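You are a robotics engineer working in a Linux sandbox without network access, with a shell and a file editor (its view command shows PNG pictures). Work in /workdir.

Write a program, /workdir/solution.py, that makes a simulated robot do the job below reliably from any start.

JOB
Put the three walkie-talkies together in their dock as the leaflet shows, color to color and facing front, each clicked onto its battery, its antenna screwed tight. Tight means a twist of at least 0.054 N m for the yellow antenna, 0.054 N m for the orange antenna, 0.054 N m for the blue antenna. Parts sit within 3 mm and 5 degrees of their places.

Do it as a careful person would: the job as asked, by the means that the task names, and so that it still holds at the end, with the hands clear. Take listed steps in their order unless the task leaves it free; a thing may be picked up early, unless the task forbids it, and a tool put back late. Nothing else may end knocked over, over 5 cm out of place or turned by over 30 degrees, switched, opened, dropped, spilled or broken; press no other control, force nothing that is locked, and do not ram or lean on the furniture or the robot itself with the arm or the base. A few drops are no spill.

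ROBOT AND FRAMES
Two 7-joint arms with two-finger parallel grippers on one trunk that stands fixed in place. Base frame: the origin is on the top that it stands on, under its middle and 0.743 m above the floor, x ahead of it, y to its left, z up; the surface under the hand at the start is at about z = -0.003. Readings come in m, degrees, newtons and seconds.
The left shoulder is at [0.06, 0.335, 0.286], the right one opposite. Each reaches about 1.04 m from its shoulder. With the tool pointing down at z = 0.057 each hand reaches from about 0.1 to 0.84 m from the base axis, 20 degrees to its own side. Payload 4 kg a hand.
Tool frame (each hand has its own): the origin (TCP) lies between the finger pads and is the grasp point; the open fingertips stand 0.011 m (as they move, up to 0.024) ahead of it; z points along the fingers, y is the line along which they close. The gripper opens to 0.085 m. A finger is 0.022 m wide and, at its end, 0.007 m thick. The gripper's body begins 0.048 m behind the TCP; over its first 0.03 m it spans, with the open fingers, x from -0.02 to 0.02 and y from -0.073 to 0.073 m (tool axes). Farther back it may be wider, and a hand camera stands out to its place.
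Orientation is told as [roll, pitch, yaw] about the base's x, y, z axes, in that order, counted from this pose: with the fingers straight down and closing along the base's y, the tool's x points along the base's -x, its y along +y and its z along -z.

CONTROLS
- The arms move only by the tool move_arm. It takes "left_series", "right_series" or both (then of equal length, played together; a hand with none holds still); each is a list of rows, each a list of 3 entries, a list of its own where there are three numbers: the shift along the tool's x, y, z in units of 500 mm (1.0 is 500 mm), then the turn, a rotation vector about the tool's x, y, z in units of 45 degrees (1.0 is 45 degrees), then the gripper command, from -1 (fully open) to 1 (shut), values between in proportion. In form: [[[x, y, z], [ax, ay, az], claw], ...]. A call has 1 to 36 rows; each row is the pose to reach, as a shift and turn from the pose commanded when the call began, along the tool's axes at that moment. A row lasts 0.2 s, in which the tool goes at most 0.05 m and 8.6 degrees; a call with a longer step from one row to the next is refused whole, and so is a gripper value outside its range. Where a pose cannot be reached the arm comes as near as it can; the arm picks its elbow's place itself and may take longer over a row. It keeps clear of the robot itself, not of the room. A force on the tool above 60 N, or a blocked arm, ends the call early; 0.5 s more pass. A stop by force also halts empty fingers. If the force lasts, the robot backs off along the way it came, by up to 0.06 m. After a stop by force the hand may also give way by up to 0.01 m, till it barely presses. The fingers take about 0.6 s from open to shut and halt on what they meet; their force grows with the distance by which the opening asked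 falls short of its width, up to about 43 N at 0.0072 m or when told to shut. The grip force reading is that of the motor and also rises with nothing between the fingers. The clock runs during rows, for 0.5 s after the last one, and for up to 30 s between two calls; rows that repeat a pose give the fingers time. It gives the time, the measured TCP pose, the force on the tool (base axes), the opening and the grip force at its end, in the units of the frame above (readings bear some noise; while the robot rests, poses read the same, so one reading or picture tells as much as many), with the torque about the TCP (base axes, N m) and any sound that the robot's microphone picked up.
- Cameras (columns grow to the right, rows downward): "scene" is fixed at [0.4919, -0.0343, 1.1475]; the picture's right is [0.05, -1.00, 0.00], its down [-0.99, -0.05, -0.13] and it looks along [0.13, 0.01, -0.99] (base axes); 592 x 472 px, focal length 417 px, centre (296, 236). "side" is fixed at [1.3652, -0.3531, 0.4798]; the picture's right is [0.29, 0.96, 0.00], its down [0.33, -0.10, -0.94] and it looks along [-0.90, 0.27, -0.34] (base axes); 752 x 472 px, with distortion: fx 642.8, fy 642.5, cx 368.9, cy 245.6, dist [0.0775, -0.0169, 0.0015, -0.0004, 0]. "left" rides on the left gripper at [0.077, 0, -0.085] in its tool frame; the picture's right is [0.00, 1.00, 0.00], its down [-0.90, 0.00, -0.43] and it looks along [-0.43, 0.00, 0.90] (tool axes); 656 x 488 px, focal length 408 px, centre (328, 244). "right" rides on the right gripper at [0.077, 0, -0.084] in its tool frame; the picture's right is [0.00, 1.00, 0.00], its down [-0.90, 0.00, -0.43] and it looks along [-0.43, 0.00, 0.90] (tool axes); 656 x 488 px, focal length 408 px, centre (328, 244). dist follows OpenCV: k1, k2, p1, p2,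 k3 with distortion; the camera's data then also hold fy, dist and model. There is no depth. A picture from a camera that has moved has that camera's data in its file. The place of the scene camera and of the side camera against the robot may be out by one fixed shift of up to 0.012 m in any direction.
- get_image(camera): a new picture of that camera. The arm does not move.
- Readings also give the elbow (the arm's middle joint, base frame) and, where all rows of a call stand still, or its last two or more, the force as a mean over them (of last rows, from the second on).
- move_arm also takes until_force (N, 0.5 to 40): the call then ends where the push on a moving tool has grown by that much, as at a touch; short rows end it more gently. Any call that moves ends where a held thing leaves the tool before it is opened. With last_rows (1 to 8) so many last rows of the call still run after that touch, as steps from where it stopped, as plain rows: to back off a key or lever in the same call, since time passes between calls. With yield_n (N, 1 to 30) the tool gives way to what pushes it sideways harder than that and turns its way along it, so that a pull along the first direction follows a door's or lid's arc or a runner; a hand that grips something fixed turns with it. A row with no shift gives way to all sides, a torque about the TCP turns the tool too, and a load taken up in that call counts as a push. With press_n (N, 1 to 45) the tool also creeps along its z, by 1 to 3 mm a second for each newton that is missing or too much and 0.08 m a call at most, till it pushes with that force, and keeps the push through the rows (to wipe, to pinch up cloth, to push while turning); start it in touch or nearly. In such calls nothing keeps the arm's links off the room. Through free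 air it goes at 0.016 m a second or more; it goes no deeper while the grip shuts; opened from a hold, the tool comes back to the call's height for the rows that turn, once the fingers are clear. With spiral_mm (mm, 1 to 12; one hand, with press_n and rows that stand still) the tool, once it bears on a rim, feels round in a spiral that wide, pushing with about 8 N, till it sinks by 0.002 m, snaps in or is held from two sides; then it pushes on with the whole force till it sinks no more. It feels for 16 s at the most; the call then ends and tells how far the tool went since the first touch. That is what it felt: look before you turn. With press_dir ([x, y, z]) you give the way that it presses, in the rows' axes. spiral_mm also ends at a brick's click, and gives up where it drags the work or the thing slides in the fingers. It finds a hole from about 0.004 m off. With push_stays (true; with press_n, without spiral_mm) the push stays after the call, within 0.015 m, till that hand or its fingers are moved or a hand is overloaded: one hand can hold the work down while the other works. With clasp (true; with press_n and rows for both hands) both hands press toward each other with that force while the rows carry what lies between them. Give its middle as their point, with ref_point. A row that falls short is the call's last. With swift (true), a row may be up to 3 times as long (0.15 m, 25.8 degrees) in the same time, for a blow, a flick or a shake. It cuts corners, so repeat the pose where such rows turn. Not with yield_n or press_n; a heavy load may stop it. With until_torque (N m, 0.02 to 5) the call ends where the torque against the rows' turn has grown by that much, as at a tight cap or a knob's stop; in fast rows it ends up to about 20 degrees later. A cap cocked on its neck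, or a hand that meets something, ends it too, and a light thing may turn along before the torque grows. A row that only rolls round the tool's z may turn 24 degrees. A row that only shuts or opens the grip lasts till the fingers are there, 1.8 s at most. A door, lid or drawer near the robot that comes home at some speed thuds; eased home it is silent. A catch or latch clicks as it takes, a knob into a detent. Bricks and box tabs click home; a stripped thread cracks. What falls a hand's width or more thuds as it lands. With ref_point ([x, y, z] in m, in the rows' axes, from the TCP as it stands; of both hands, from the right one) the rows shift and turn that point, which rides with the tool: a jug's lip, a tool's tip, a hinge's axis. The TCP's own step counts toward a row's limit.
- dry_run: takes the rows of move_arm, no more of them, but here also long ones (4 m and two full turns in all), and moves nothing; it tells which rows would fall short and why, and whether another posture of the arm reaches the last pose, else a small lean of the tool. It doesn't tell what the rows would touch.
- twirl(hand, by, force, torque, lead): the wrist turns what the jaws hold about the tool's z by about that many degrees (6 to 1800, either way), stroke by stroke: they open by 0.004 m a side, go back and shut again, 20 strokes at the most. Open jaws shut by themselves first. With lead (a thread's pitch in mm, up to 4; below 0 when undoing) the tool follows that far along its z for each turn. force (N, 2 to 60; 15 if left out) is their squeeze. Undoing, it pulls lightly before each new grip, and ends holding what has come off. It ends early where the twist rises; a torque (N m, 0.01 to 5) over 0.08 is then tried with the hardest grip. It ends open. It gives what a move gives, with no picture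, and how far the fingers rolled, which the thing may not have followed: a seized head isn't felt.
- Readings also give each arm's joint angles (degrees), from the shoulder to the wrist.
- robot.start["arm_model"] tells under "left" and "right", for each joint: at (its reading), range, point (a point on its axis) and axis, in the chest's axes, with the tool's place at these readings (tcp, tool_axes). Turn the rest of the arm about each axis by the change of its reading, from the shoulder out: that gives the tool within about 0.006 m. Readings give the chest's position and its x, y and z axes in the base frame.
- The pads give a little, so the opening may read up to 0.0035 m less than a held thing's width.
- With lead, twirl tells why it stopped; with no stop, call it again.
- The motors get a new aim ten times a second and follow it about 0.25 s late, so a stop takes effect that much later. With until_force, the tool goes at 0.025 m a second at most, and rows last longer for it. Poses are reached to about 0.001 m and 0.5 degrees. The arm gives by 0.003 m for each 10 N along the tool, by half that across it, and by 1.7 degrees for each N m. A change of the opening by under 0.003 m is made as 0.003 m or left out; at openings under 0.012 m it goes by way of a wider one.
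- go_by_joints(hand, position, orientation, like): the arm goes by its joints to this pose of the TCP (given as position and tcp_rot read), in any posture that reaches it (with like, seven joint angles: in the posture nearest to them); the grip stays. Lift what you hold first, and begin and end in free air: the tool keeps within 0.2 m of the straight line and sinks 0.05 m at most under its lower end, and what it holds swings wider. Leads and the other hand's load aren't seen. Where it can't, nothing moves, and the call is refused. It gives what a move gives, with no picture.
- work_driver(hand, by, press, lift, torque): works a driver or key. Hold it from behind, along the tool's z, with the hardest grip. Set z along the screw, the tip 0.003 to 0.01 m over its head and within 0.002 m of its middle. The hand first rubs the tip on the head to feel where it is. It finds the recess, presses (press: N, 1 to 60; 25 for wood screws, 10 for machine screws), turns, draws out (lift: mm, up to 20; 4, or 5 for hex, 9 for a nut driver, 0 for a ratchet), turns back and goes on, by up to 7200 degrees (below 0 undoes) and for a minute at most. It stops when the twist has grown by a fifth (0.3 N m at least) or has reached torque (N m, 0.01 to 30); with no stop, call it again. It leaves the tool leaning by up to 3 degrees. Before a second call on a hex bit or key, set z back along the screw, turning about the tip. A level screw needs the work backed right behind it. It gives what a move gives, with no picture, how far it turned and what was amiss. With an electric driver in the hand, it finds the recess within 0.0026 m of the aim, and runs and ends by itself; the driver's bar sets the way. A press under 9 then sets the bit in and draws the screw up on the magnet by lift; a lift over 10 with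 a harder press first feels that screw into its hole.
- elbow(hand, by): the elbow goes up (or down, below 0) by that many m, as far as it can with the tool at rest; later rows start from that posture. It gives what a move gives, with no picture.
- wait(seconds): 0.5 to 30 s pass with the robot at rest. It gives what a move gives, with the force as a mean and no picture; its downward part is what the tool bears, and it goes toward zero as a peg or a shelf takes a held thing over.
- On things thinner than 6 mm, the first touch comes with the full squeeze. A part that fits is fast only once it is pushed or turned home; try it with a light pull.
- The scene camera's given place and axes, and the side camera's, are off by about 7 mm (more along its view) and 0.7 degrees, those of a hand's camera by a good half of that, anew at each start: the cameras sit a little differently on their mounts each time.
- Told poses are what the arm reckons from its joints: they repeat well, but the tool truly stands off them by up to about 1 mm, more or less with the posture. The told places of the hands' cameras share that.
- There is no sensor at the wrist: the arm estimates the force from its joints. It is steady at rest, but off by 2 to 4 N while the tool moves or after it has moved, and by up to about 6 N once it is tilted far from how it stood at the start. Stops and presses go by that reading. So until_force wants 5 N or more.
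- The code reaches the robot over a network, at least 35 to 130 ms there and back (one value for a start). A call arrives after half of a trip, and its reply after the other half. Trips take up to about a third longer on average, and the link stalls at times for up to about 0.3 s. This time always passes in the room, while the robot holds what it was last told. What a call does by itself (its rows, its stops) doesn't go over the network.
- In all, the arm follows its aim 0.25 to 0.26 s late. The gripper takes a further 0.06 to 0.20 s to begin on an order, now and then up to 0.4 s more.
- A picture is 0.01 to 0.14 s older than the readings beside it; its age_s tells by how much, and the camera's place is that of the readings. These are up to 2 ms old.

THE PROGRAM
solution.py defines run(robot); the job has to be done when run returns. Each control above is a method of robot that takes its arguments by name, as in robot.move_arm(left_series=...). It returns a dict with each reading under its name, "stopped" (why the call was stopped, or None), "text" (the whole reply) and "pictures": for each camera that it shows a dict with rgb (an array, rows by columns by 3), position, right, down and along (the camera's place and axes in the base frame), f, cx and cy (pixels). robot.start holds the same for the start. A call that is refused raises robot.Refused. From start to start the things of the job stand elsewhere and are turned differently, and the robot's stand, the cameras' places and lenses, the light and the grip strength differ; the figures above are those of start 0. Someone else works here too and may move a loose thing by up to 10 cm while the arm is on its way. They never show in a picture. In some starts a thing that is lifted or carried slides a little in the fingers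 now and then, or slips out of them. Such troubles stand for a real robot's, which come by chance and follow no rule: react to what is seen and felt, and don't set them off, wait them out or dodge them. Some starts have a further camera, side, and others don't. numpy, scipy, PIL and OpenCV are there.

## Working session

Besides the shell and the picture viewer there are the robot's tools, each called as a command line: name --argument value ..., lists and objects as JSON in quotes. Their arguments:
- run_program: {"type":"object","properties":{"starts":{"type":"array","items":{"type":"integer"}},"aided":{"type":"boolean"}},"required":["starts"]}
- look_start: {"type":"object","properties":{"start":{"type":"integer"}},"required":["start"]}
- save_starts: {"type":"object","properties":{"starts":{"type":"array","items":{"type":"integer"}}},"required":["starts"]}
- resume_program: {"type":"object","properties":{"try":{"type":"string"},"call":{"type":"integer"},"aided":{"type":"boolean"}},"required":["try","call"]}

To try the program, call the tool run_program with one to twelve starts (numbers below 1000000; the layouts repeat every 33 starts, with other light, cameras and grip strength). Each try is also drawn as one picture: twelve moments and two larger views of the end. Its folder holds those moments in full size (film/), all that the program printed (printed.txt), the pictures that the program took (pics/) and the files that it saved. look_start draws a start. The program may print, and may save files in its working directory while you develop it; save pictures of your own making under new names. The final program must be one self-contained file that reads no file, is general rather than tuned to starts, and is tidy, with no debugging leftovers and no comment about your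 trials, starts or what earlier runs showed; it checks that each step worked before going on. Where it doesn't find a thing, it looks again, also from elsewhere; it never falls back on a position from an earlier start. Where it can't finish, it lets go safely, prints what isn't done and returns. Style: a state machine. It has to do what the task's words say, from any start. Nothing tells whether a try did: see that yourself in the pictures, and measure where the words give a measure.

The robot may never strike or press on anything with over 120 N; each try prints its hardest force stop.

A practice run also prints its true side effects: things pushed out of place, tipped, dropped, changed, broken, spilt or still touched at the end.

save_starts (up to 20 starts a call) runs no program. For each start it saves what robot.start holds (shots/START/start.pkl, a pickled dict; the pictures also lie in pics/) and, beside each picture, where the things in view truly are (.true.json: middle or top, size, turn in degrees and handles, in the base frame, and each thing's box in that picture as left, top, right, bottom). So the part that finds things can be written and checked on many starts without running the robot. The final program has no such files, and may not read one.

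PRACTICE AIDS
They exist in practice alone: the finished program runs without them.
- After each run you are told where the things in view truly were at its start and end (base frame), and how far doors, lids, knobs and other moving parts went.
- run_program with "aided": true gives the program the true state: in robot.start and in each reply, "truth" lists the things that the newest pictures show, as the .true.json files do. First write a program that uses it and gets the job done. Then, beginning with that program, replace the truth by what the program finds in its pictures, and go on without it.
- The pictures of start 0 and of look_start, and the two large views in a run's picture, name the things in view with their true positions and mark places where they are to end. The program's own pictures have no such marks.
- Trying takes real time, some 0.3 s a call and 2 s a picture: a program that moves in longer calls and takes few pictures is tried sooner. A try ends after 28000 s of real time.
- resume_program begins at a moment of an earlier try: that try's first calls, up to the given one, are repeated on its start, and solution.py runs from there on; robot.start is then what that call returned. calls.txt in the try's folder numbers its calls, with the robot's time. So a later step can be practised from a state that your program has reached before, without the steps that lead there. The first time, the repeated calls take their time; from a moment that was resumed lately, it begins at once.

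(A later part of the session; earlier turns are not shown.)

run_program --starts '[0,3,4,8,10,11,14,17,18,19,20,21]' --aided true

```text
start 0: the program ran to its end; ended at 966 s after 548 calls; force stops 0; side effects: none; picture: runs/019_start0/film.png
truly, at the start (base frame, m): yellow battery middle [0.6, -0.092, 0.034], turned 133.0 degrees; orange battery middle [0.537, -0.149, 0.034], turned 133.0 degrees; blue battery middle [0.673, -0.061, 0.034], turned -50.0 degrees; yellow walkie-talkie middle [0.199, 0.109, 0.017], turned -125.0 degrees; yellow antenna middle [0.716, -0.093, 0.039], turned 133.0 degrees; orange walkie-talkie middle [0.201, 0.208, 0.017], turned 60.0 degrees; orange antenna middle [0.654, -0.15, 0.039], turned 133.0 degrees; blue walkie-talkie middle [0.287, 0.266, 0.047], turned 146.0 degrees; blue antenna middle [0.591, -0.208, 0.039], turned 133.0 degrees; walkie-talkie dock middle [0.402, 0.023, 0.018], turned 136.0 degrees; walkie-talkie leaflet middle [0.471, -0.409, 0.13], turned 128.0 degrees; walkie-talkie tray middle [0.214, 0.213, 0.003], turned 146.0 degrees; battery tray middle [0.623, -0.117, 0.005], turned 133.0 degrees
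truly, at the end (base frame, m): yellow battery middle [0.466, -0.038, 0.044], turned 135.0 degrees; orange battery middle [0.402, 0.023, 0.044], turned 135.0 degrees; blue battery middle [0.339, 0.084, 0.044], turned 135.0 degrees; yellow walkie-talkie middle [0.466, -0.038, 0.115], turned 135.0 degrees; yellow antenna middle [0.477, -0.048, 0.189], turned -143.0 degrees; orange walkie-talkie middle [0.402, 0.023, 0.115], turned 135.0 degrees; orange antenna middle [0.413, 0.012, 0.189], turned -111.0 degrees; blue walkie-talkie middle [0.339, 0.084, 0.115], turned 135.0 degrees; blue antenna middle [0.349, 0.073, 0.189], turned -102.0 degrees
insert: the yellow radio slipped out of the fingers
The orange radio does not get into its seat; it is set down and taken anew.
set_down: the orange radio slipped out of the fingers
The blue antenna holds a twist of 0.11 N m.
The orange antenna holds a twist of 0.16 N m.
The yellow antenna holds a twist of 0.20 N m.
All three walkie-talkies are assembled.
sim 966 real 941 cpu 48

start 3: the program ran to its end; ended at 852 s after 504 calls; force stops 0; side effects: none; picture: runs/019_start3/film.png
truly, at the start (base frame, m): yellow battery middle [0.647, -0.181, 0.031], turned 128.0 degrees; orange battery middle [0.586, -0.23, 0.031], turned 122.0 degrees; blue battery middle [0.706, -0.136, 0.031], turned -146.0 degrees; yellow walkie-talkie middle [0.267, 0.117, 0.014], turned 134.0 degrees; yellow antenna middle [0.773, -0.207, 0.035], turned 122.0 degrees; orange walkie-talkie middle [0.292, 0.215, 0.014], turned 27.0 degrees; orange antenna middle [0.701, -0.252, 0.035], turned 122.0 degrees; blue walkie-talkie middle [0.377, 0.245, 0.044], turned 133.0 degrees; blue antenna middle [0.629, -0.298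, 0.035], turned 122.0 degrees; walkie-talkie leaflet middle [0.431, -0.448, 0.126], turned 122.0 degrees; walkie-talkie dock middle [0.445, -0.044, 0.015], turned 133.0 degrees; battery tray middle [0.677, -0.214, 0.002], turned 122.0 degrees; walkie-talkie tray middle [0.294, 0.209, 0.0], turned 133.0 degrees
truly, at the end (base frame, m): yellow battery middle [0.505, -0.108, 0.041], turned 132.0 degrees; orange battery middle [0.445, -0.043, 0.041], turned 132.0 degrees; blue battery middle [0.385, 0.021, 0.041], turned 132.0 degrees; yellow walkie-talkie middle [0.505, -0.108, 0.112], turned 132.0 degrees; yellow antenna middle [0.515, -0.119, 0.186], turned -166.0 degrees; orange walkie-talkie middle [0.445, -0.043, 0.112], turned 132.0 degrees; orange antenna middle [0.455, -0.055, 0.186], turned -136.0 degrees; blue walkie-talkie middle [0.385, 0.021, 0.112], turned 132.0 degrees; blue antenna middle [0.395, 0.009, 0.186], turned -67.0 degrees; walkie-talkie leaflet middle [0.431, -0.448, 0.126], turned 122.0 degrees
The orange radio does not get into its seat; it is set down and taken anew.
The orange radio does not get into its seat; it is set down and taken anew.
The blue antenna holds a twist of 0.14 N m.
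The orange antenna holds a twist of 0.18 N m.
The yellow antenna holds a twist of 0.12 N m.
All three walkie-talkies are assembled.
sim 852 real 861 cpu 43

start 4: the program ran to its end; ended at 726 s after 413 calls; force stops 0; side effects: none; picture: runs/019_start4/film.png
truly, at the start (base frame, m): yellow battery middle [0.627, -0.223, 0.03], turned 133.0 degrees; orange battery middle [0.565, -0.281, 0.03], turned 133.0 degrees; blue battery middle [0.674, -0.158, 0.03], turned 123.0 degrees; yellow walkie-talkie middle [0.211, 0.136, 0.043], turned 132.0 degrees; yellow antenna middle [0.744, -0.223, 0.034], turned 133.0 degrees; orange walkie-talkie middle [0.234, 0.237, 0.043], turned 132.0 degrees; orange antenna middle [0.682, -0.281, 0.034], turned 133.0 degrees; blue walkie-talkie middle [0.337, 0.25, 0.043], turned 132.0 degrees; blue antenna middle [0.62, -0.339, 0.034], turned 133.0 degrees; walkie-talkie leaflet middle [0.438, -0.473, 0.125], turned 123.0 degrees; walkie-talkie dock middle [0.405, -0.076, 0.014], turned 132.0 degrees; walkie-talkie tray middle [0.254, 0.215, -0.001], turned 132.0 degrees
truly, at the end (base frame, m): yellow battery middle [0.464, -0.141, 0.04], turned 131.0 degrees; orange battery middle [0.405, -0.076, 0.04], turned 131.0 degrees; blue battery middle [0.346, -0.01, 0.04], turned 131.0 degrees; yellow walkie-talkie middle [0.464, -0.141, 0.111], turned 130.0 degrees; yellow antenna middle [0.473, -0.153, 0.184], turned -136.0 degrees; orange walkie-talkie middle [0.405, -0.076, 0.111], turned 131.0 degrees; orange antenna middle [0.415, -0.087, 0.184], turned 144.0 degrees; blue walkie-talkie middle [0.346, -0.01, 0.111], turned 130.0 degrees; blue antenna middle [0.356, -0.022, 0.184], turned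 -116.0 degrees; walkie-talkie leaflet middle [0.438, -0.473, 0.125], turned 123.0 degrees
The blue antenna holds a twist of 0.14 N m.
The orange antenna holds a twist of 0.14 N m.
The yellow antenna holds a twist of 0.14 N m.
All three walkie-talkies are assembled.
sim 726 real 750 cpu 33

start 8: the program ran to its end; ended at 700 s after 410 calls; force stops 0; side effects: none; picture: runs/019_start8/film.png
truly, at the start (base frame, m): yellow battery middle [0.522, -0.052, 0.034], turned 145.0 degrees; orange battery middle [0.452, -0.057, 0.034], turned 85.0 degrees; blue battery middle [0.621, -0.074, 0.034], turned 85.0 degrees; yellow walkie-talkie middle [0.474, 0.431, 0.047], turned 82.0 degrees; yellow antenna middle [0.614, -0.153, 0.038], turned 85.0 degrees; orange walkie-talkie middle [0.566, 0.478, 0.047], turned 82.0 degrees; orange antenna middle [0.529, -0.145, 0.038], turned 85.0 degrees; blue walkie-talkie middle [0.642, 0.407, 0.047], turned 82.0 degrees; blue antenna middle [0.444, -0.137, 0.038], turned 85.0 degrees; walkie-talkie dock middle [0.475, 0.153, 0.018], turned 86.0 degrees; battery tray middle [0.533, -0.1, 0.005], turned 85.0 degrees; walkie-talkie leaflet middle [0.215, -0.027, 0.129], turned 69.0 degrees; walkie-talkie tray middle [0.562, 0.449, 0.003], turned 82.0 degrees
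truly, at the end (base frame, m): yellow battery middle [0.469, 0.066, 0.044], turned 85.0 degrees; orange battery middle [0.475, 0.153, 0.044], turned 85.0 degrees; blue battery middle [0.481, 0.241, 0.044], turned 85.0 degrees; yellow walkie-talkie middle [0.469, 0.066, 0.115], turned 85.0 degrees; yellow antenna middle [0.468, 0.051, 0.189], turned -163.0 degrees; orange walkie-talkie middle [0.475, 0.153, 0.115], turned 85.0 degrees; orange antenna middle [0.474, 0.138, 0.189], turned -140.0 degrees; blue walkie-talkie middle [0.481, 0.241, 0.115], turned 85.0 degrees; blue antenna middle [0.479, 0.226, 0.189], turned 139.0 degrees
The blue antenna holds a twist of 0.18 N m.
The orange antenna holds a twist of 0.16 N m.
The yellow antenna holds a twist of 0.15 N m.
All three walkie-talkies are assembled.
sim 700 real 740 cpu 42

start 10: the program ran to its end; ended at 709 s after 415 calls; force stops 0; side effects: none; picture: runs/019_start10/film.png
truly, at the start (base frame, m): yellow battery middle [0.533, -0.215, 0.03], turned 77.0 degrees; orange battery middle [0.464, -0.201, 0.03], turned 95.0 degrees; blue battery middle [0.621, -0.193, 0.03], turned -21.0 degrees; yellow walkie-talkie middle [0.42, 0.326, 0.043], turned 104.0 degrees; yellow antenna middle [0.64, -0.267, 0.035], turned 95.0 degrees; orange walkie-talkie middle [0.489, 0.405, 0.043], turned 104.0 degrees; orange antenna middle [0.555, -0.274, 0.035], turned 95.0 degrees; blue walkie-talkie middle [0.585, 0.367, 0.043], turned 104.0 degrees; blue antenna middle [0.47, -0.281, 0.035], turned 95.0 degrees; walkie-talkie leaflet middle [0.266, -0.286, 0.126], turned 89.0 degrees; walkie-talkie dock middle [0.472, 0.05, 0.014], turned 95.0 degrees; battery tray middle [0.551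, -0.229, 0.001], turned 95.0 degrees; walkie-talkie tray middle [0.496, 0.375, -0.001], turned 104.0 degrees
truly, at the end (base frame, m): yellow battery middle [0.48, -0.038, 0.04], turned 94.0 degrees; orange battery middle [0.471, 0.049, 0.04], turned 95.0 degrees; blue battery middle [0.464, 0.137, 0.04], turned 94.0 degrees; yellow walkie-talkie middle [0.48, -0.038, 0.111], turned 94.0 degrees; yellow antenna middle [0.481, -0.053, 0.185], turned -162.0 degrees; orange walkie-talkie middle [0.471, 0.049, 0.111], turned 95.0 degrees; orange antenna middle [0.473, 0.034, 0.185], turned -150.0 degrees; blue walkie-talkie middle [0.464, 0.137, 0.111], turned 94.0 degrees; blue antenna middle [0.465, 0.122, 0.185], turned -150.0 degrees
The blue antenna holds a twist of 0.17 N m.
The orange antenna holds a twist of 0.15 N m.
The yellow antenna holds a twist of 0.17 N m.
All three walkie-talkies are assembled.
sim 709 real 735 cpu 32

start 11: the program ran to its end; ended at 779 s after 452 calls; force stops 0; side effects: none; picture: runs/019_start11/film.png
truly, at the start (base frame, m): yellow battery middle [0.515, -0.104, 0.033], turned -85.0 degrees; orange battery middle [0.43, -0.104, 0.033], turned 37.0 degrees; blue battery middle [0.606, -0.086, 0.033], turned 89.0 degrees; yellow walkie-talkie middle [0.488, 0.388, 0.046], turned 106.0 degrees; yellow antenna middle [0.605, -0.166, 0.038], turned 89.0 degrees; orange walkie-talkie middle [0.553, 0.469, 0.046], turned 106.0 degrees; orange antenna middle [0.52, -0.164, 0.038], turned 89.0 degrees; blue walkie-talkie middle [0.633, 0.431, 0.016], turned -53.0 degrees; blue antenna middle [0.435, -0.162, 0.038], turned 89.0 degrees; walkie-talkie dock middle [0.501, 0.146, 0.017], turned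 84.0 degrees; battery tray middle [0.521, -0.119, 0.004], turned 89.0 degrees; walkie-talkie leaflet middle [0.246, -0.055, 0.129], turned 87.0 degrees
truly, at the end (base frame, m): yellow battery middle [0.493, 0.058, 0.043], turned 83.0 degrees; orange battery middle [0.502, 0.146, 0.043], turned 83.0 degrees; blue battery middle [0.51, 0.233, 0.043], turned 83.0 degrees; yellow walkie-talkie middle [0.493, 0.058, 0.114], turned 83.0 degrees; yellow antenna middle [0.491, 0.044, 0.188], turned 112.0 degrees; orange walkie-talkie middle [0.502, 0.146, 0.114], turned 83.0 degrees; orange antenna middle [0.5, 0.131, 0.188], turned 132.0 degrees; blue walkie-talkie middle [0.51, 0.233, 0.114], turned 83.0 degrees; blue antenna middle [0.509, 0.218, 0.188], turned -134.0 degrees
insert: the left arm was stopped: stopped in row 11 (left hand): the held thing left the tool; the commanded pose is now the measured one
insert: the yellow battery slipped out of the fingers
The blue antenna holds a twist of 0.12 N m.
The orange antenna holds a twist of 0.18 N m.
The yellow antenna holds a twist of 0.16 N m.
All three walkie-talkies are assembled.
sim 779 real 799 cpu 42

start 14: the program ran to its end; ended at 907 s after 515 calls; force stops 0; side effects: none; picture: runs/019_start14/film.png
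truly, at the start (base frame, m): yellow battery middle [0.648, -0.239, 0.031], turned 155.0 degrees; orange battery middle [0.612, -0.316, 0.031], turned 155.0 degrees; blue battery middle [0.698, -0.179, 0.031], turned -173.0 degrees; yellow walkie-talkie middle [0.178, 0.102, 0.014], turned 37.0 degrees; yellow antenna middle [0.757, -0.196, 0.035], turned 155.0 degrees; orange walkie-talkie middle [0.214, 0.202, 0.014], turned 164.0 degrees; orange antenna middle [0.72, -0.273, 0.035], turned 155.0 degrees; blue walkie-talkie middle [0.307, 0.213, 0.044], turned 126.0 degrees; blue antenna middle [0.684, -0.35, 0.035], turned 155.0 degrees; walkie-talkie dock middle [0.422, -0.083, 0.015], turned 136.0 degrees; walkie-talkie leaflet middle [0.376, -0.477, 0.126], turned 119.0 degrees; battery tray middle [0.68, -0.254, 0.002], turned 155.0 degrees
truly, at the end (base frame, m): yellow battery middle [0.485, -0.145, 0.041], turned 135.0 degrees; orange battery middle [0.422, -0.084, 0.041], turned 135.0 degrees; blue battery middle [0.359, -0.022, 0.041], turned 135.0 degrees; yellow walkie-talkie middle [0.485, -0.145, 0.112], turned 134.0 degrees; yellow antenna middle [0.496, -0.156, 0.186], turned -129.0 degrees; orange walkie-talkie middle [0.422, -0.084, 0.112], turned 134.0 degrees; orange antenna middle [0.432, -0.094, 0.186], turned -103.0 degrees; blue walkie-talkie middle [0.359, -0.022, 0.112], turned 135.0 degrees; blue antenna middle [0.369, -0.033, 0.186], turned -91.0 degrees; walkie-talkie leaflet middle [0.376, -0.477, 0.126], turned 119.0 degrees
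The orange radio does not get into its seat; it is set down and taken anew.
pick: the left hand finds no way to the orange radio
The blue antenna holds a twist of 0.16 N m.
The orange antenna holds a twist of 0.17 N m.
The yellow antenna holds a twist of 0.18 N m.
All three walkie-talkies are assembled.
sim 907 real 881 cpu 41

start 17: the program ran to its end; ended at 706 s after 486 calls; force stops 0; side effects: none; picture: runs/019_start17/film.png
truly, at the start (base frame, m): yellow battery middle [0.68, -0.208, 0.031], turned 85.0 degrees; orange battery middle [0.611, -0.247, 0.031], turned 139.0 degrees; blue battery middle [0.749, -0.127, 0.031], turned -4.0 degrees; yellow walkie-talkie middle [0.19, 0.158, 0.014], turned -83.0 degrees; yellow antenna middle [0.784, -0.172, 0.035], turned 139.0 degrees; orange walkie-talkie middle [0.246, 0.236, 0.044], turned 122.0 degrees; orange antenna middle [0.727, -0.236, 0.035], turned 139.0 degrees; blue walkie-talkie middle [0.35, 0.23, 0.044], turned 122.0 degrees; blue antenna middle [0.671, -0.3, 0.035], turned 139.0 degrees; walkie-talkie leaflet middle [0.434, -0.446, 0.127], turned 135.0 degrees; walkie-talkie dock middle [0.446, -0.039, 0.015], turned 135.0 degrees; walkie-talkie tray middle [0.262, 0.21, 0.0], turned 122.0 degrees
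truly, at the end (base frame, m): yellow battery middle [0.509, -0.101, 0.041], turned 134.0 degrees; orange battery middle [0.446, -0.039, 0.041], turned 136.0 degrees; blue battery middle [0.384, 0.022, 0.041], turned 135.0 degrees; yellow walkie-talkie middle [0.509, -0.101, 0.112], turned 135.0 degrees; yellow antenna middle [0.519, -0.112, 0.186], turned -147.0 degrees; orange walkie-talkie middle [0.266, -0.099, 0.04], turned 30.0 degrees; orange antenna middle [0.727, -0.236, 0.035], turned 139.0 degrees; blue walkie-talkie middle [0.384, 0.022, 0.112], turned 135.0 degrees; blue antenna middle [0.671, -0.3, 0.035], turned 139.0 degrees; walkie-talkie leaflet middle [0.434, -0.446, 0.127], turned 135.0 degrees
insert: the orange battery slipped out of the fingers
pick: the right hand finds no way to the orange radio
pick: the right hand finds no way to the blue radio
pick: the right hand finds no way to the orange radio
pick: the right hand finds no way to the blue radio
The blue radio does not get into its seat; it is set down and taken anew.
The blue radio does not get into its seat; it is set down and taken anew.
The orange radio does not get into its seat; it is set down and taken anew.
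set_down: the orange radio can't be set down at the place chosen
The orange radio does not get into its seat; it is set down and taken anew.
set_down: the orange radio can't be set down at the place chosen
set_down: the orange radio can't be set down at the place chosen
set_down: the orange radio can't be set down at the place chosen
set_down: the orange radio can't be set down at the place chosen
click: the blue radio was not heard to click
set_down: the yellow radio slipped out of the fingers
The yellow antenna holds a twist of 0.21 N m.
Not done: orange radio, blue radio, orange antenna, blue antenna.
sim 706 real 697 cpu 44

start 18: the program ran to its end; ended at 935 s after 596 calls; force stops 0; side effects: none; picture: runs/019_start18/film.png
truly, at the start (base frame, m): yellow battery middle [0.695, -0.206, 0.034], turned 10.0 degrees; orange battery middle [0.607, -0.264, 0.034], turned 136.0 degrees; blue battery middle [0.724, -0.141, 0.034], turned 136.0 degrees; yellow walkie-talkie middle [0.195, 0.067, 0.047], turned 148.0 degrees; yellow antenna middle [0.782, -0.196, 0.039], turned 136.0 degrees; orange walkie-talkie middle [0.19, 0.17, 0.047], turned 148.0 degrees; orange antenna middle [0.723, -0.257, 0.039], turned 136.0 degrees; blue walkie-talkie middle [0.286, 0.21, 0.047], turned 148.0 degrees; blue antenna middle [0.665, -0.319, 0.039], turned 136.0 degrees; walkie-talkie leaflet middle [0.436, -0.441, 0.13], turned 124.0 degrees; battery tray middle [0.691, -0.226, 0.005], turned 136.0 degrees; walkie-talkie dock middle [0.406, -0.073, 0.018], turned 140.0 degrees
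truly, at the end (base frame, m): yellow battery middle [0.473, -0.129, 0.044], turned 139.0 degrees; orange battery middle [0.406, -0.073, 0.044], turned 139.0 degrees; blue battery middle [0.338, -0.016, 0.044], turned 140.0 degrees; yellow walkie-talkie middle [0.473, -0.129, 0.115], turned 139.0 degrees; yellow antenna middle [0.485, -0.138, 0.189], turned -154.0 degrees; orange walkie-talkie middle [0.406, -0.073, 0.115], turned 139.0 degrees; orange antenna middle [0.417, -0.082, 0.189], turned -55.0 degrees; blue walkie-talkie middle [0.338, -0.016, 0.115], turned 140.0 degrees; blue antenna middle [0.349, -0.026, 0.189], turned 167.0 degrees; walkie-talkie leaflet middle [0.436, -0.441, 0.13], turned 124.0 degrees
The yellow battery does not get into its seat; it is set down and taken anew.
The blue battery does not get into its seat; it is set down and taken anew.
The yellow battery does not get into its seat; it is set down and taken anew.
The blue antenna holds a twist of 0.15 N m.
The orange antenna holds a twist of 0.14 N m.
The yellow antenna holds a twist of 0.19 N m.
All three walkie-talkies are assembled.
sim 935 real 949 cpu 39

start 19: the program ran to its end; ended at 556 s after 388 calls; force stops 0; side effects: none; picture: runs/019_start19/film.png
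truly, at the start (base frame, m): yellow battery middle [0.57, -0.131, 0.031], turned 82.0 degrees; orange battery middle [0.486, -0.118, 0.031], turned 82.0 degrees; blue battery middle [0.651, -0.161, 0.031], turned 139.0 degrees; yellow walkie-talkie middle [0.463, 0.423, 0.014], turned 18.0 degrees; yellow antenna middle [0.642, -0.222, 0.035], turned 82.0 degrees; orange walkie-talkie middle [0.575, 0.47, 0.014], turned -177.0 degrees; orange antenna middle [0.558, -0.21, 0.035], turned 82.0 degrees; blue walkie-talkie middle [0.643, 0.458, 0.044], turned 102.0 degrees; blue antenna middle [0.474, -0.198, 0.035], turned 82.0 degrees; walkie-talkie dock middle [0.51, 0.12, 0.015], turned 85.0 degrees; walkie-talkie leaflet middle [0.278, -0.227, 0.126], turned 90.0 degrees; battery tray middle [0.564, -0.165, 0.002], turned 82.0 degrees
truly, at the end (base frame, m): yellow battery middle [0.502, 0.031, 0.041], turned 85.0 degrees; orange battery middle [0.51, 0.119, 0.041], turned 85.0 degrees; blue battery middle [0.517, 0.207, 0.041], turned 84.0 degrees; yellow walkie-talkie middle [0.502, 0.031, 0.112], turned 86.0 degrees; yellow antenna middle [0.642, -0.222, 0.035], turned 81.0 degrees; orange walkie-talkie middle [0.51, 0.119, 0.112], turned 85.0 degrees; orange antenna middle [0.558, -0.21, 0.035], turned 82.0 degrees; blue walkie-talkie middle [0.517, 0.207, 0.112], turned 84.0 degrees; blue antenna middle [0.515, 0.192, 0.185], turned 131.0 degrees
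The blue antenna holds a twist of 0.14 N m.
The yellow antenna does not get into its seat; it is set down and taken anew.
set_down: the yellow antenna can't be set down at the place chosen
The yellow antenna does not get into its seat; it is set down and taken anew.
set_down: the yellow antenna can't be set down at the place chosen
The yellow antenna does not get into its seat; it is set down and taken anew.
set_down: the yellow antenna can't be set down at the place chosen
set_down: the yellow antenna can't be set down at the place chosen
set_down: the yellow antenna can't be set down at the place chosen
Not done: yellow antenna, orange antenna.
sim 556 real 578 cpu 42

start 20: the program ran to its end; ended at 800 s after 481 calls; force stops 0; side effects: none; picture: runs/019_start20/film.png
truly, at the start (base frame, m): yellow battery middle [0.684, -0.206, 0.031], turned 140.0 degrees; orange battery middle [0.641, -0.294, 0.031], turned 91.0 degrees; blue battery middle [0.739, -0.141, 0.031], turned 140.0 degrees; yellow walkie-talkie middle [0.224, 0.081, 0.044], turned 161.0 degrees; yellow antenna middle [0.8, -0.193, 0.036], turned 140.0 degrees; orange walkie-talkie middle [0.233, 0.155, 0.014], turned 57.0 degrees; orange antenna middle [0.745, -0.257, 0.036], turned 140.0 degrees; blue walkie-talkie middle [0.279, 0.242, 0.044], turned 161.0 degrees; blue antenna middle [0.69, -0.322, 0.036], turned 140.0 degrees; walkie-talkie leaflet middle [0.448, -0.463, 0.127], turned 141.0 degrees; walkie-talkie dock middle [0.437, -0.07, 0.015], turned 140.0 degrees; battery tray middle [0.711, -0.228, 0.002], turned 140.0 degrees; walkie-talkie tray middle [0.223, 0.172, 0.0], turned 161.0 degrees
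truly, at the end (base frame, m): yellow battery middle [0.505, -0.126, 0.041], turned 139.0 degrees; orange battery middle [0.438, -0.07, 0.041], turned 139.0 degrees; blue battery middle [0.37, -0.013, 0.041], turned 139.0 degrees; yellow walkie-talkie middle [0.505, -0.126, 0.112], turned 139.0 degrees; yellow antenna middle [0.516, -0.136, 0.186], turned -154.0 degrees; orange walkie-talkie middle [0.438, -0.07, 0.112], turned 139.0 degrees; orange antenna middle [0.449, -0.08, 0.186], turned -122.0 degrees; blue walkie-talkie middle [0.37, -0.013, 0.112], turned 139.0 degrees; blue antenna middle [0.382, -0.023, 0.186], turned -52.0 degrees; walkie-talkie leaflet middle [0.448, -0.463, 0.127], turned 141.0 degrees
The orange radio does not get into its seat; it is set down and taken anew.
The orange radio does not get into its seat; it is set down and taken anew.
The blue antenna holds a twist of 0.11 N m.
The orange antenna holds a twist of 0.18 N m.
The yellow antenna holds a twist of 0.13 N m.
All three walkie-talkies are assembled.
sim 800 real 814 cpu 38

start 21: the program ran to its end; ended at 334 s after 240 calls; force stops 0; side effects: none; picture: runs/019_start21/film.png
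truly, at the start (base frame, m): yellow battery middle [0.568, -0.306, 0.033], turned -145.0 degrees; orange battery middle [0.528, -0.365, 0.033], turned 141.0 degrees; blue battery middle [0.635, -0.232, 0.033], turned 141.0 degrees; yellow walkie-talkie middle [0.17, 0.072, 0.016], turned -47.0 degrees; yellow antenna middle [0.697, -0.282, 0.037], turned 141.0 degrees; orange walkie-talkie middle [0.2, 0.172, 0.016], turned 32.0 degrees; orange antenna middle [0.644, -0.349, 0.037], turned 141.0 degrees; blue walkie-talkie middle [0.271, 0.206, 0.046], turned 135.0 degrees; blue antenna middle [0.591, -0.415, 0.037], turned 141.0 degrees; walkie-talkie leaflet middle [0.334, -0.508, 0.128], turned 118.0 degrees; walkie-talkie dock middle [0.347, -0.107, 0.017], turned 131.0 degrees; battery tray middle [0.609, -0.32, 0.004], turned 141.0 degrees
truly, at the end (base frame, m): yellow battery middle [0.406, -0.173, 0.043], turned 131.0 degrees; orange battery middle [0.348, -0.107, 0.043], turned 131.0 degrees; blue battery middle [0.291, -0.04, 0.043], turned 131.0 degrees; yellow walkie-talkie middle [0.491, -0.076, 0.012], turned 150.0 degrees; yellow antenna middle [0.697, -0.282, 0.037], turned 141.0 degrees; orange walkie-talkie middle [0.2, 0.172, 0.016], turned 32.0 degrees; orange antenna middle [0.644, -0.349, 0.037], turned 141.0 degrees; blue walkie-talkie middle [0.291, -0.04, 0.114], turned 131.0 degrees; blue antenna middle [0.591, -0.415, 0.037], turned 141.0 degrees; walkie-talkie leaflet middle [0.334, -0.508, 0.128], turned 118.0 degrees
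The yellow radio does not get into its seat; it is set down and taken anew.
set_down: the yellow radio can't be set down at the place chosen
The yellow radio does not get into its seat; it is set down and taken anew.
set_down: the yellow radio can't be set down at the place chosen
The yellow radio does not get into its seat; it is set down and taken anew.
set_down: the yellow radio can't be set down at the place chosen
set_down: the yellow radio can't be set down at the place chosen
Not done: yellow radio, orange radio, yellow antenna, orange antenna, blue antenna.
sim 334 real 336 cpu 25
```

```bash
cd /workdir; for s in 0 3 14 17 18 19 20 21; do echo "#### $s"; grep -E "NO TRAVEL|dry |PRINT" runs/019_start$s/dbg.txt | grep -v "holds a twist" | head -14 | dev/c 200; done
```

```text
#### 0
297 PRINT insert: the yellow radio slipped out of the fingers
454 dry left : (row 15: joint 1 at its end ; short by 0.012 m and 6.0 degrees; alt)
454 dry left : (row 16: joint 1 at its end ; short by 0.012 m and 4.0 degrees; alt)
454 dry left : (row 13: joint 1 at its end ; short by 0.007 m and 7.0 degrees; alt)
454 dry left : (row 16: joint 1 at its end ; short by 0.018 m and 3.0 degrees; alt)
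454 dry left : (row 10: joint 1 at its end ; short by 0.011 m and 1.0 degrees; alt)
454 NO TRAVEL left [393.3 13.6 204.2] [522.8 -62.5 30.3 70.4 57.9] 0.1s
454 PRINT The orange radio does not get into its seat; it is set down and taken anew.
462 PRINT set_down: the orange radio slipped out of the fingers
966 PRINT All three walkie-talkies are assembled.
#### 3
333 dry left : (row 9: joint 1 at its end ; short by 0.019 m and 2.0 degrees; alt)
333 dry left : (row 12: joint 1 at its end ; short by 0.005 m and 2.0 degrees; alt)
333 dry left : (row 14: joint 1 at its end ; short by 0.01 m and 3.0 degrees; alt)
333 dry left : (row 10: joint 1 at its end ; short by 0.007 m and 3.0 degrees; alt)
333 dry left : (row 14: joint 1 at its end ; short by 0.007 m and 0.0 degrees; alt)
333 NO TRAVEL left [438.1 -49.3 201.5] [585.5 -61.7 30. 74.8 64.5] 0.1s
333 PRINT The orange radio does not get into its seat; it is set down and taken anew.
365 dry left : (row 6: joint 1 at its end ; short by 0.006 m and 6.0 degrees; alt)
365 dry left : (row 4: joint 1 at its end ; short by 0.03 m and 6.0 degrees; alt)
365 dry left : (row 17: joint 1 at its end ; short by 0.012 m and 5.0 degrees; alt)
365 dry left : (row 4: joint 1 at its end ; short by 0.007 m and 4.0 degrees; alt)
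365 dry left : (row 13: joint 1 at its end ; short by 0.006 m and 5.0 degrees; alt)
365 NO TRAVEL left [445.7 -43.2 204.9] [585.2 -44.7 0.2 68.9 -87.9] 0.1s
365 PRINT The orange radio does not get into its seat; it is set down and taken anew.
#### 14
24 dry right : (row 20: joint 1 at its end ; short by 0.009 m and 1.0 degrees; alt)
287 dry left : (row 8: joint 1 at its end ; short by 0.005 m and 2.0 degrees; alt)
287 dry left : (row 7: joint 1 at its end ; short by 0.004 m and 2.0 degrees; alt)
287 dry left : (row 10: joint 1 at its end ; short by 0.01 m and 2.0 degrees; alt)
287 dry left : (row 9: joint 1 at its end ; short by 0.016 m and 5.0 degrees; alt)
287 dry left : (row 7: joint 1 at its end ; short by 0.016 m and 6.0 degrees; alt)
287 NO TRAVEL left [412.7 -92.8 200.9] [616.9 -65.9 28.2 81.4 61.3] 0.1s
287 PRINT The orange radio does not get into its seat; it is set down and taken anew.
304 dry left : (row 22: joint 1 at its end ; short by 0.004 m and 17.0 degrees; alt)
304 dry left : (row 22: joint 1 at its end ; short by 0.003 m and 6.0 degrees; alt)
304 dry left : (row 22: joint 1 at its end ; short by 0.005 m and 11.0 degrees; alt)
304 dry left : (row 22: joint 1 at its end ; short by 0.003 m and 3.0 degrees; alt)
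304 dry left : (row 13: joint 1 at its end ; short by 0.003 m and 4.0 degrees; alt)
304 NO TRAVEL left [490.3 19.7 145.9] [557.1 -36.5 0.2 59.2 143.4] 0.1s
#### 17
133 PRINT insert: the orange battery slipped out of the fingers
222 dry right : (row 3: joint 1 at its end ; short by 0.005 m and 0.0 degrees; alt)
222 dry right : (row 4: joint 1 at its end ; short by 0.02 m and 2.0 degrees; alt)
222 dry right : (row 3: joint 1 at its end ; short by 0.02 m and 1.0 degrees; alt)
222 dry right : (row 5: joint 1 at its end ; short by 0.006 m and 2.0 degrees; alt)
222 dry right : (row 3: joint 1 at its end ; short by 0.01 m and 1.0 degrees; alt)
222 NO TRAVEL right [245.9 235.7 150.5] [617.2 72.2 0. 67.6 -50.5] 0.0s
222 PRINT pick: the right hand finds no way to the orange radio
226 dry right : (row 3: joint 1 at its end ; short by 0.007 m and 1.0 degrees; alt)
226 dry right : (row 3: joint 1 at its end ; short by 0.029 m and 1.0 degrees; alt)
226 dry right : (row 3: joint 1 at its end ; short by 0.006 m and 0.0 degrees; alt)
226 dry right : (row 6: joint 1 at its end ; short by 0.014 m and 2.0 degrees; alt)
226 dry right : (row 3: joint 1 at its end ; short by 0.011 m and 1.0 degrees; alt)
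226 NO TRAVEL right [350.2 230.6 150.7] [651. 63. -0. 73.1 -60.5] 0.0s
#### 18
184 PRINT The yellow battery does not get into its seat; it is set down and taken anew.
249 PRINT The blue battery does not get into its seat; it is set down and taken anew.
308 PRINT The yellow battery does not get into its seat; it is set down and taken anew.
935 PRINT All three walkie-talkies are assembled.
#### 19
506 dry right : (row 12: joint 1 at its end ; short by 0.038 m and 5.0 degrees; alt)
506 dry right : (row 8: joint 1 at its end ; short by 0.017 m and 6.0 degrees; alt)
506 dry right : (row 10: joint 1 at its end ; short by 0.008 m and 1.0 degrees; alt)
506 dry right : (row 7: joint 1 at its end ; short by 0.025 m and 3.0 degrees; alt)
506 dry right : (row 6: joint 1 at its end ; short by 0.024 m and 7.0 degrees; alt)
506 NO TRAVEL right [501.2 17.8 248.5] [628.9 38.3 0. 79. -67.1] 0.0s
506 PRINT The yellow antenna does not get into its seat; it is set down and taken anew.
507 dry right : (row 9: joint 1 at its end ; short by 0.004 m and 0.0 degrees; alt)
507 dry right : (row 6: joint 1 at its end ; short by 0.019 m and 0.0 degrees; alt)
507 dry right : (row 11: joint 1 at its end ; short by 0.045 m and 0.0 degrees; alt)
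507 dry right : (row 7: joint 1 at its end ; short by 0.008 m and 0.0 degrees; alt)
507 dry right : (row 10: joint 1 at its end ; short by 0.01 m and 0.0 degrees; alt)
507 NO TRAVEL right [620.3 -34.9 59.7] [645.8 27.8 0.2 64.3 27.7] 0.0s
507 PRINT set_down: the yellow antenna can't be set down at the place chosen
#### 20
292 dry left : (row 11: joint 1 at its end ; short by 0.014 m and 3.0 degrees; alt)
292 dry left : (row 9: joint 1 at its end ; short by 0.014 m and 2.0 degrees; alt)
292 dry left : (row 9: joint 1 at its end ; short by 0.003 m and 1.0 degrees; alt)
292 dry left : (row 14: joint 1 at its end ; short by 0.014 m and 4.0 degrees; alt)
292 dry left : (row 11: joint 1 at its end ; short by 0.012 m and 1.0 degrees; alt)
292 NO TRAVEL left [431.9 -77.2 202. ] [624.8 -63.1 27.8 83.7 59.9] 0.1s
292 PRINT The orange radio does not get into its seat; it is set down and taken anew.
324 dry left : (row 4: joint 1 at its end ; short by 0.004 m and 3.0 degrees; alt)
324 dry left : (row 3: joint 1 at its end ; short by 0.014 m and 3.0 degrees; alt)
324 dry left : (row 16: joint 1 at its end ; short by 0.027 m and 6.0 degrees; alt)
324 dry left : (row 4: joint 1 at its end ; short by 0.011 m and 6.0 degrees; alt)
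324 dry left : (row 7: joint 1 at its end ; short by 0.006 m and 3.0 degrees; alt)
324 NO TRAVEL left [438.4 -69.9 204.7] [598. -47.1 -0. 70.5 -97.3] 0.1s
324 PRINT The orange radio does not get into its seat; it is set down and taken anew.
#### 21
286 dry left : (row 7: joint 1 at its end ; short by 0.005 m and 1.0 degrees; alt)
286 dry left : (row 5: joint 1 at its end ; short by 0.009 m and 7.0 degrees; alt)
286 dry left : (row 5: joint 1 at its end ; short by 0.003 m and 2.0 degrees; alt)
286 dry left : (row 9: joint 1 at its end ; short by 0.003 m and 3.0 degrees; alt)
286 dry left : (row 6: joint 1 at its end ; short by 0.008 m and 3.0 degrees; alt)
286 NO TRAVEL left [ 395.4 -180.4 203.3] [679.1 -70.9 28.1 91.5 66.1] 0.1s
286 PRINT The yellow radio does not get into its seat; it is set down and taken anew.
287 dry left : (row 19: joint 1 at its end ; short by 0.003 m and 7.0 degrees; alt)
287 dry left : (row 7: joint 1 at its end ; short by 0.003 m and 7.0 degrees; alt)
287 dry left : (row 12: joint 1 at its end ; short by 0.003 m and 4.0 degrees; alt)
287 dry left : (row 6: joint 1 at its end ; short by 0.006 m and 6.0 degrees; alt)
287 dry left : (row 21: joint 1 at its end ; short by 0.005 m and 3.0 degrees; alt)
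287 NO TRAVEL left [468.6 -50.1 97.4] [627.4 -29.5 -26.5 78.2 -49.7] 0.1s
287 PRINT set_down: the yellow radio can't be set down at the place chosen
```

```bash
cd /workdir; awk '$1>=480 && $1<=512' runs/019_start19/dbg.txt | dev/c 220 | head -50; echo; awk '$1>=200 && $1<=224' runs/019_start17/dbg.txt | dev/c 220 | head -40; echo;  awk '$1>=268 && $1<=287' runs/019_start21/dbg.txt | dev/c 220 | head -30
```

```text
488 . 308 move_ l 24 [250.8 663.9 385.8] j [-24 11 46 82 -8 90 -35] F [-0.8, -2.1, -1.0] Mz 0.12 op 0.0244 0.0 
491 . 309 elbow r 0 [ 241.6 -661.1 387.4] j [ 75 -11 130 84 8 89 -60] F [1.2, 0.6, 0.2] Mz 0.11 op 0.0647 0.0 
498 . 311 move_ r 32 [ 645.3 -224.4 107.8] j [164 -60 124 70 49 74 -39] F [1.3, 0.8, 0.0] Mz 0.04 op 0.0244 0.0 
498 pic 312 0.1s dock False sh 0.01 g 0.62 err[-0.3 -0.3 -2. ] yaw 0 tilt 0/0
498 exp yellow antenna g 0.91 m 0 err[-0.1 -1. -1.3] yaw 0 tilt 0/0
499 . 313 move_ r 1 [ 641.3 -223.2 102.6] j [164 -60 124 72 49 73 -39] F [1.4, 1.0, 1.4] Mz 0.11 op 0.0244 0.1 
502 . 314 move_ r 13 [ 642.4 -222.6 37.2] j [164 -65 127 74 52 66 -42] F [0.0, 0.5, 1.7] Mz 0.27 op 0.0244 0.1 
503 . 315 move_ r 1 [ 642.7 -222.5 38.1] j [164 -65 127 74 52 66 -41] F [1.2, 0.9, 1.5] Mz 0.14 op 0.0148 49.1 
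504 . 316 move_ r 4 [ 642.1 -223.1 62.2] j [164 -63 125 73 51 69 -40] F [0.5, 0.4, 1.3] Mz -0.05 op 0.0148 48.1 
504 == INSERT antenna yellow
506 . 317 elbow r 0 [ 642.2 -223.2 62.2] j [174 -55 151 73 27 59 -26] F [0.1, 1.0, -0.3] Mz 0.05 op 0.0148 49.0 
506 dry right : (row 12: joint 1 at its end ; short by 0.038 m and 5.0 degrees; alt)
506 dry right : (row 8: joint 1 at its end ; short by 0.017 m and 6.0 degrees; alt)
506 dry right : (row 10: joint 1 at its end ; short by 0.008 m and 1.0 degrees; alt)
506 dry right : (row 7: joint 1 at its end ; short by 0.025 m and 3.0 degrees; alt)
506 dry right : (row 6: joint 1 at its end ; short by 0.024 m and 7.0 degrees; alt)
506 NO TRAVEL right [501.2 17.8 248.5] [628.9 38.3 0. 79. -67.1] 0.0s
506 pic 323 0.1s dock False sh 0.00 g 0.00 err[-0.3 -0.3 -2. ] yaw 0 tilt 0/0
506 held g 0.99 moved [ 0.8 -0. -0.7 0. -0.4 -0. ] err[-0.1 -0.3 -2. ] yaw 0 tilt 0/0 prior err[-0.7 -0.1 -1.2] yaw 0 tilt 0/0
506 PRINT The yellow antenna does not get into its seat; it is set down and taken anew.
506 == PUT_AWAY antenna yellow
506 == SET_DOWN antenna yellow
507 . 324 elbow r 0 [ 642.2 -223.2 61.9] j [174 -55 151 73 27 59 -26] F [0.5, 1.3, -0.2] Mz 0.03 op 0.0148 48.9 
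507 dry right : (row 9: joint 1 at its end ; short by 0.004 m and 0.0 degrees; alt)
507 dry right : (row 6: joint 1 at its end ; short by 0.019 m and 0.0 degrees; alt)
507 dry right : (row 11: joint 1 at its end ; short by 0.045 m and 0.0 degrees; alt)
507 dry right : (row 7: joint 1 at its end ; short by 0.008 m and 0.0 degrees; alt)
507 dry right : (row 10: joint 1 at its end ; short by 0.01 m and 0.0 degrees; alt)
507 NO TRAVEL right [620.3 -34.9 59.7] [645.8 27.8 0.2 64.3 27.7] 0.0s
507 pic 330 0.1s dock False sh 0.00 g 0.00 err[-0.3 -0.3 -2. ] yaw 0 tilt 0/0
507 held g 0.99 moved [ 0.1 -0. 0.3 -0. -0.1 -0. ] err[-0.1 -0.3 -2. ] yaw 0 tilt 0/0 prior err[-0.1 -0.3 -2. ] yaw 0 tilt 0/0
507 PRINT set_down: the yellow antenna can't be set down at the place chosen
507 == RECOVER antenna yellow
509 . 331 move_ r 3 [ 642.2 -223.3 92.8] j [171 -54 145 72 31 64 -28] F [0.9, -0.5, 0.0] Mz -0.1 op 0.0148 48.6 
509 == CHOOSE antenna yellow
509 plan 1.9s yellow antenna ('0.00', 'right', (180, 0), False)
509 == INSERT antenna yellow
512 . 332 elbow r 0 [ 642.2 -223.2 92.5] j [174 -52 152 71 25 62 -24] F [2.0, -1.0, -0.5] Mz 0.0 op 0.0148 48.2 
512 dry right : (row 12: joint 1 at its end ; short by 0.041 m and 6.0 degrees; alt)
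512 dry right : (row 8: joint 1 at its end ; short by 0.022 m and 8.0 degrees; alt)
512 dry right : (row 10: joint 1 at its end ; short by 0.01 m and 2.0 degrees; alt)
512 dry right : (row 7: joint 1 at its end ; short by 0.025 m and 3.0 degrees; alt)
512 dry right : (row 6: joint 1 at its end ; short by 0.027 m and 7.0 degrees; alt)
512 NO TRAVEL right [501.2 17.3 248.9] [629.8 38.5 -0.5 79.3 -66.8] 0.0s
512 pic 338 0.2s dock False sh 0.00 g 0.40 err[-0.3 -0.3 -2. ] yaw 0 tilt 0/0
512 held g 0.99 moved [-0.1 -0.1 0.4 -0. 0. -0. ] err[-0.1 -0.3 -1.9] yaw 0 tilt 0/0 prior err[-0.1 -0.4 -2.1] yaw 0 tilt 1/0
512 PRINT The yellow antenna does not get into its seat; it is set down and taken anew.
512 == PUT_AWAY antenna yellow
512 == SET_DOWN antenna yellow

200 . 125 move_ r 14 [ 741.9 -126.2 56.1] j [176 -71 120 61 70 66 -56] F [-0.3, -1.0, 2.5] Mz -0.06 op 0.04 0.1 
201 . 126 move_ r 1 [ 741.9 -126.2 56.5] j [176 -71 120 61 70 66 -56] F [0.0, -0.8, 2.8] Mz -0.07 op 0.0319 37.4 
202 . 127 move_ r 4 [ 742. -126.4 80.8] j [176 -69 119 60 69 68 -55] F [0.2, -0.8, 0.9] Mz -0.04 op 0.0319 37.3 
202 == INSERT battery blue
203 . 128 elbow r 0 [ 742. -126.5 80.3] j [176 -69 119 60 69 68 -55] F [0.3, -0.9, 0.8] Mz -0.06 op 0.0319 38.0 
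211 . 130 move_ r 34 [388.2 18.1 144.5] j [175 -70 88 95 59 80 45] F [0.4, -0.2, 0.3] Mz -0.15 op 0.0319 38.1 
211 pic 131 0.1s dock True sh 0.24 g 0.94 err[-0.1 -0.4 -0.1] yaw 0 tilt 0/0
211 held g 0.83 moved [ 0. 0.2 -0.4 -0.1 0. -0. ] err[ 0.1 -0.2 0.6] yaw -1 tilt 0/0 prior err[ 0.3 -0.1 1. ] yaw -1 tilt 0/0
212 . 132 move_ r 4 [388.7 17.7 104.2] j [175 -73 91 98 63 76 45] F [0.6, 1.0, -0.6] Mz 0.08 op 0.0319 38.1 
212 pic 133 0.1s dock True sh 0.21 g 0.95 err[-0.2 -0.2 -0.1] yaw 0 tilt 0/0
212 held g 0.85 moved [ 0.5 -0.3 0.2 -0. 0.1 -0. ] err[0.3 0.1 0.6] yaw -1 tilt 0/0 prior err[ 0.5 -0.5 0.4] yaw -1 tilt 0/0
214 . 134 move_ r 1 [388.9 17.8 103.1] j [175 -73 91 97 63 76 45] F [0.6, 0.4, 0.2] Mz 0.03 op 0.0319 38.0 
216 . 135 move_ r 9 [388.1 17.5 66.2] j [175 -76 94 100 66 73 44] F [-0.1, -0.2, 1.6] Mz -0.07 op 0.0319 38.2 STOP stopped in (right hand): the force on the tool changed by as muc 
216 proud 0.7
217 . 136 move_ r 1 [388.1 17.5 66.2] j [175 -76 94 100 66 73 44] F [0.2, 0.2, 1.0] Mz -0.06 op 0.0432 0.1 
217 == CHECK battery blue
219 . 137 move_ r 6 [403.9 1.9 143.7] j [172 -70 88 95 59 80 48] F [0.3, 0.9, 1.6] Mz -0.25 op 0.0432 0.1 
219 pic 138 0.1s dock True sh 0.52 g 0.93 err[ 0.1 -0.5 -0.1] yaw 0 tilt 0/0
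219 is_seated battery blue True sh 1.02 g 0.89 err[ 0.5 -0.6 -0.1] yaw 0 tilt 0/0
219 == CHOOSE battery blue
219 plan 0.8s yellow radio ('8.26', 'right', (90, 90), (array([419.5, 104.5, 9.9]), 0))
219 plan 0.6s orange radio ('0.32', 'right', (180, 0), False)
219 plan 0.6s blue radio ('0.32', 'right', (180, 0), False)
219 == PICK radio orange
222 . 139 elbow r 0 [403.6 2.5 143.5] j [175 -54 110 95 39 64 64] F [-0.3, -0.2, 0.5] Mz -0.2 op 0.0432 0.1 
222 dry right : (row 3: joint 1 at its end ; short by 0.005 m and 0.0 degrees; alt)
222 dry right : (row 4: joint 1 at its end ; short by 0.02 m and 2.0 degrees; alt)
222 dry right : (row 3: joint 1 at its end ; short by 0.02 m and 1.0 degrees; alt)
222 dry right : (row 5: joint 1 at its end ; short by 0.006 m and 2.0 degrees; alt)
222 dry right : (row 3: joint 1 at its end ; short by 0.01 m and 1.0 degrees; alt)
222 NO TRAVEL right [245.9 235.7 150.5] [617.2 72.2 0. 67.6 -50.5] 0.0s
222 PRINT pick: the right hand finds no way to the orange radio
222 == RECOVER radio orange
222 == CHOOSE radio orange
222 plan 0.7s yellow radio ('8.26', 'right', (90, 90), (array([419.5, 104.5, 9.9]), 0))
222 plan 0.6s orange radio ('0.84', 'right', (0, 0), False)
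222 plan 0.6s blue radio ('0.32', 'right', (180, 0), False)
222 == PICK radio blue

274 . 169 move_ l 36 [519.4 73. 135.1] j [148 -73 110 86 13 57 73] F [-2.1, 1.1, -0.3] Mz 0.04 op 0.0632 0.2 
276 . 170 move_ l 6 [537.7 2.5 58.6] j [161 -90 107 66 20 68 96] F [-1.7, -0.2, 0.5] Mz 0.1 op 0.0632 0.2 
276 pic 171 0.2s dock True sh 0.59 g 0.73 err[-1.1 0.1 -0.2] yaw -0 tilt 0/0
276 LOST antenna yellow 0.18 err[-286.5 155.8 -29.8] yaw 0 tilt 90/0
276 exp yellow radio g 0.94 m 1481 err[0.4 1.6 1.1] yaw -0 tilt 90/90
277 . 172 move_ l 1 [535. 0.9 58.8] j [161 -90 107 67 20 68 96] F [-2.3, 1.5, 0.1] Mz 0.1 op 0.0632 0.1 
280 . 173 move_ l 14 [506.2 -48.1 23.6] j [165 -92 109 70 21 60 95] F [-1.9, -0.3, 0.1] Mz 0.2 op 0.0632 0.1 
282 . 174 move_ l 1 [506.3 -47.9 23.7] j [165 -92 109 70 21 60 95] F [-2.0, -0.3, 0.4] Mz 0.16 op 0.0541 42.5 
283 . 175 move_ l 4 [506.3 -48. 47.8] j [165 -90 108 71 20 61 93] F [0.4, -0.3, -1.8] Mz -0.21 op 0.0541 42.4 
283 == INSERT radio yellow
286 . 176 elbow l 0 [506.2 -48.2 48. ] j [174 -75 141 71 -20 62 120] F [-1.1, -0.2, -1.6] Mz -0.13 op 0.0541 42.3 
286 dry left : (row 7: joint 1 at its end ; short by 0.005 m and 1.0 degrees; alt)
286 dry left : (row 5: joint 1 at its end ; short by 0.009 m and 7.0 degrees; alt)
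286 dry left : (row 5: joint 1 at its end ; short by 0.003 m and 2.0 degrees; alt)
286 dry left : (row 9: joint 1 at its end ; short by 0.003 m and 3.0 degrees; alt)
286 dry left : (row 6: joint 1 at its end ; short by 0.008 m and 3.0 degrees; alt)
286 NO TRAVEL left [ 395.4 -180.4 203.3] [679.1 -70.9 28.1 91.5 66.1] 0.1s
286 pic 182 0.1s dock True sh 0.44 g 0.82 err[-1. 0.1 -0.2] yaw -0 tilt 0/0
286 held g 0.96 moved [-0.2 0.5 -0.1 0. 0.1 0.1] err[-0.2 1.5 1.8] yaw -0 tilt 90/90 prior err[-0.2 1.9 1.1] yaw -1 tilt 90/90
286 PRINT The yellow radio does not get into its seat; it is set down and taken anew.
286 == PUT_AWAY radio yellow
286 == SET_DOWN radio yellow
287 . 183 elbow l 0 [506.3 -48.3 47.8] j [175 -74 144 71 -24 63 122] F [-0.7, 0.3, -1.2] Mz -0.13 op 0.0541 42.7 
287 dry left : (row 19: joint 1 at its end ; short by 0.003 m and 7.0 degrees; alt)
287 dry left : (row 7: joint 1 at its end ; short by 0.003 m and 7.0 degrees; alt)
287 dry left : (row 12: joint 1 at its end ; short by 0.003 m and 4.0 degrees; alt)
287 dry left : (row 6: joint 1 at its end ; short by 0.006 m and 6.0 degrees; alt)
287 dry left : (row 21: joint 1 at its end ; short by 0.005 m and 3.0 degrees; alt)
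287 NO TRAVEL left [468.6 -50.1 97.4] [627.4 -29.5 -26.5 78.2 -49.7] 0.1s
287 pic 189 0.1s dock True sh 0.44 g 0.82 err[-1. 0.1 -0.2] yaw -0 tilt 0/0
```

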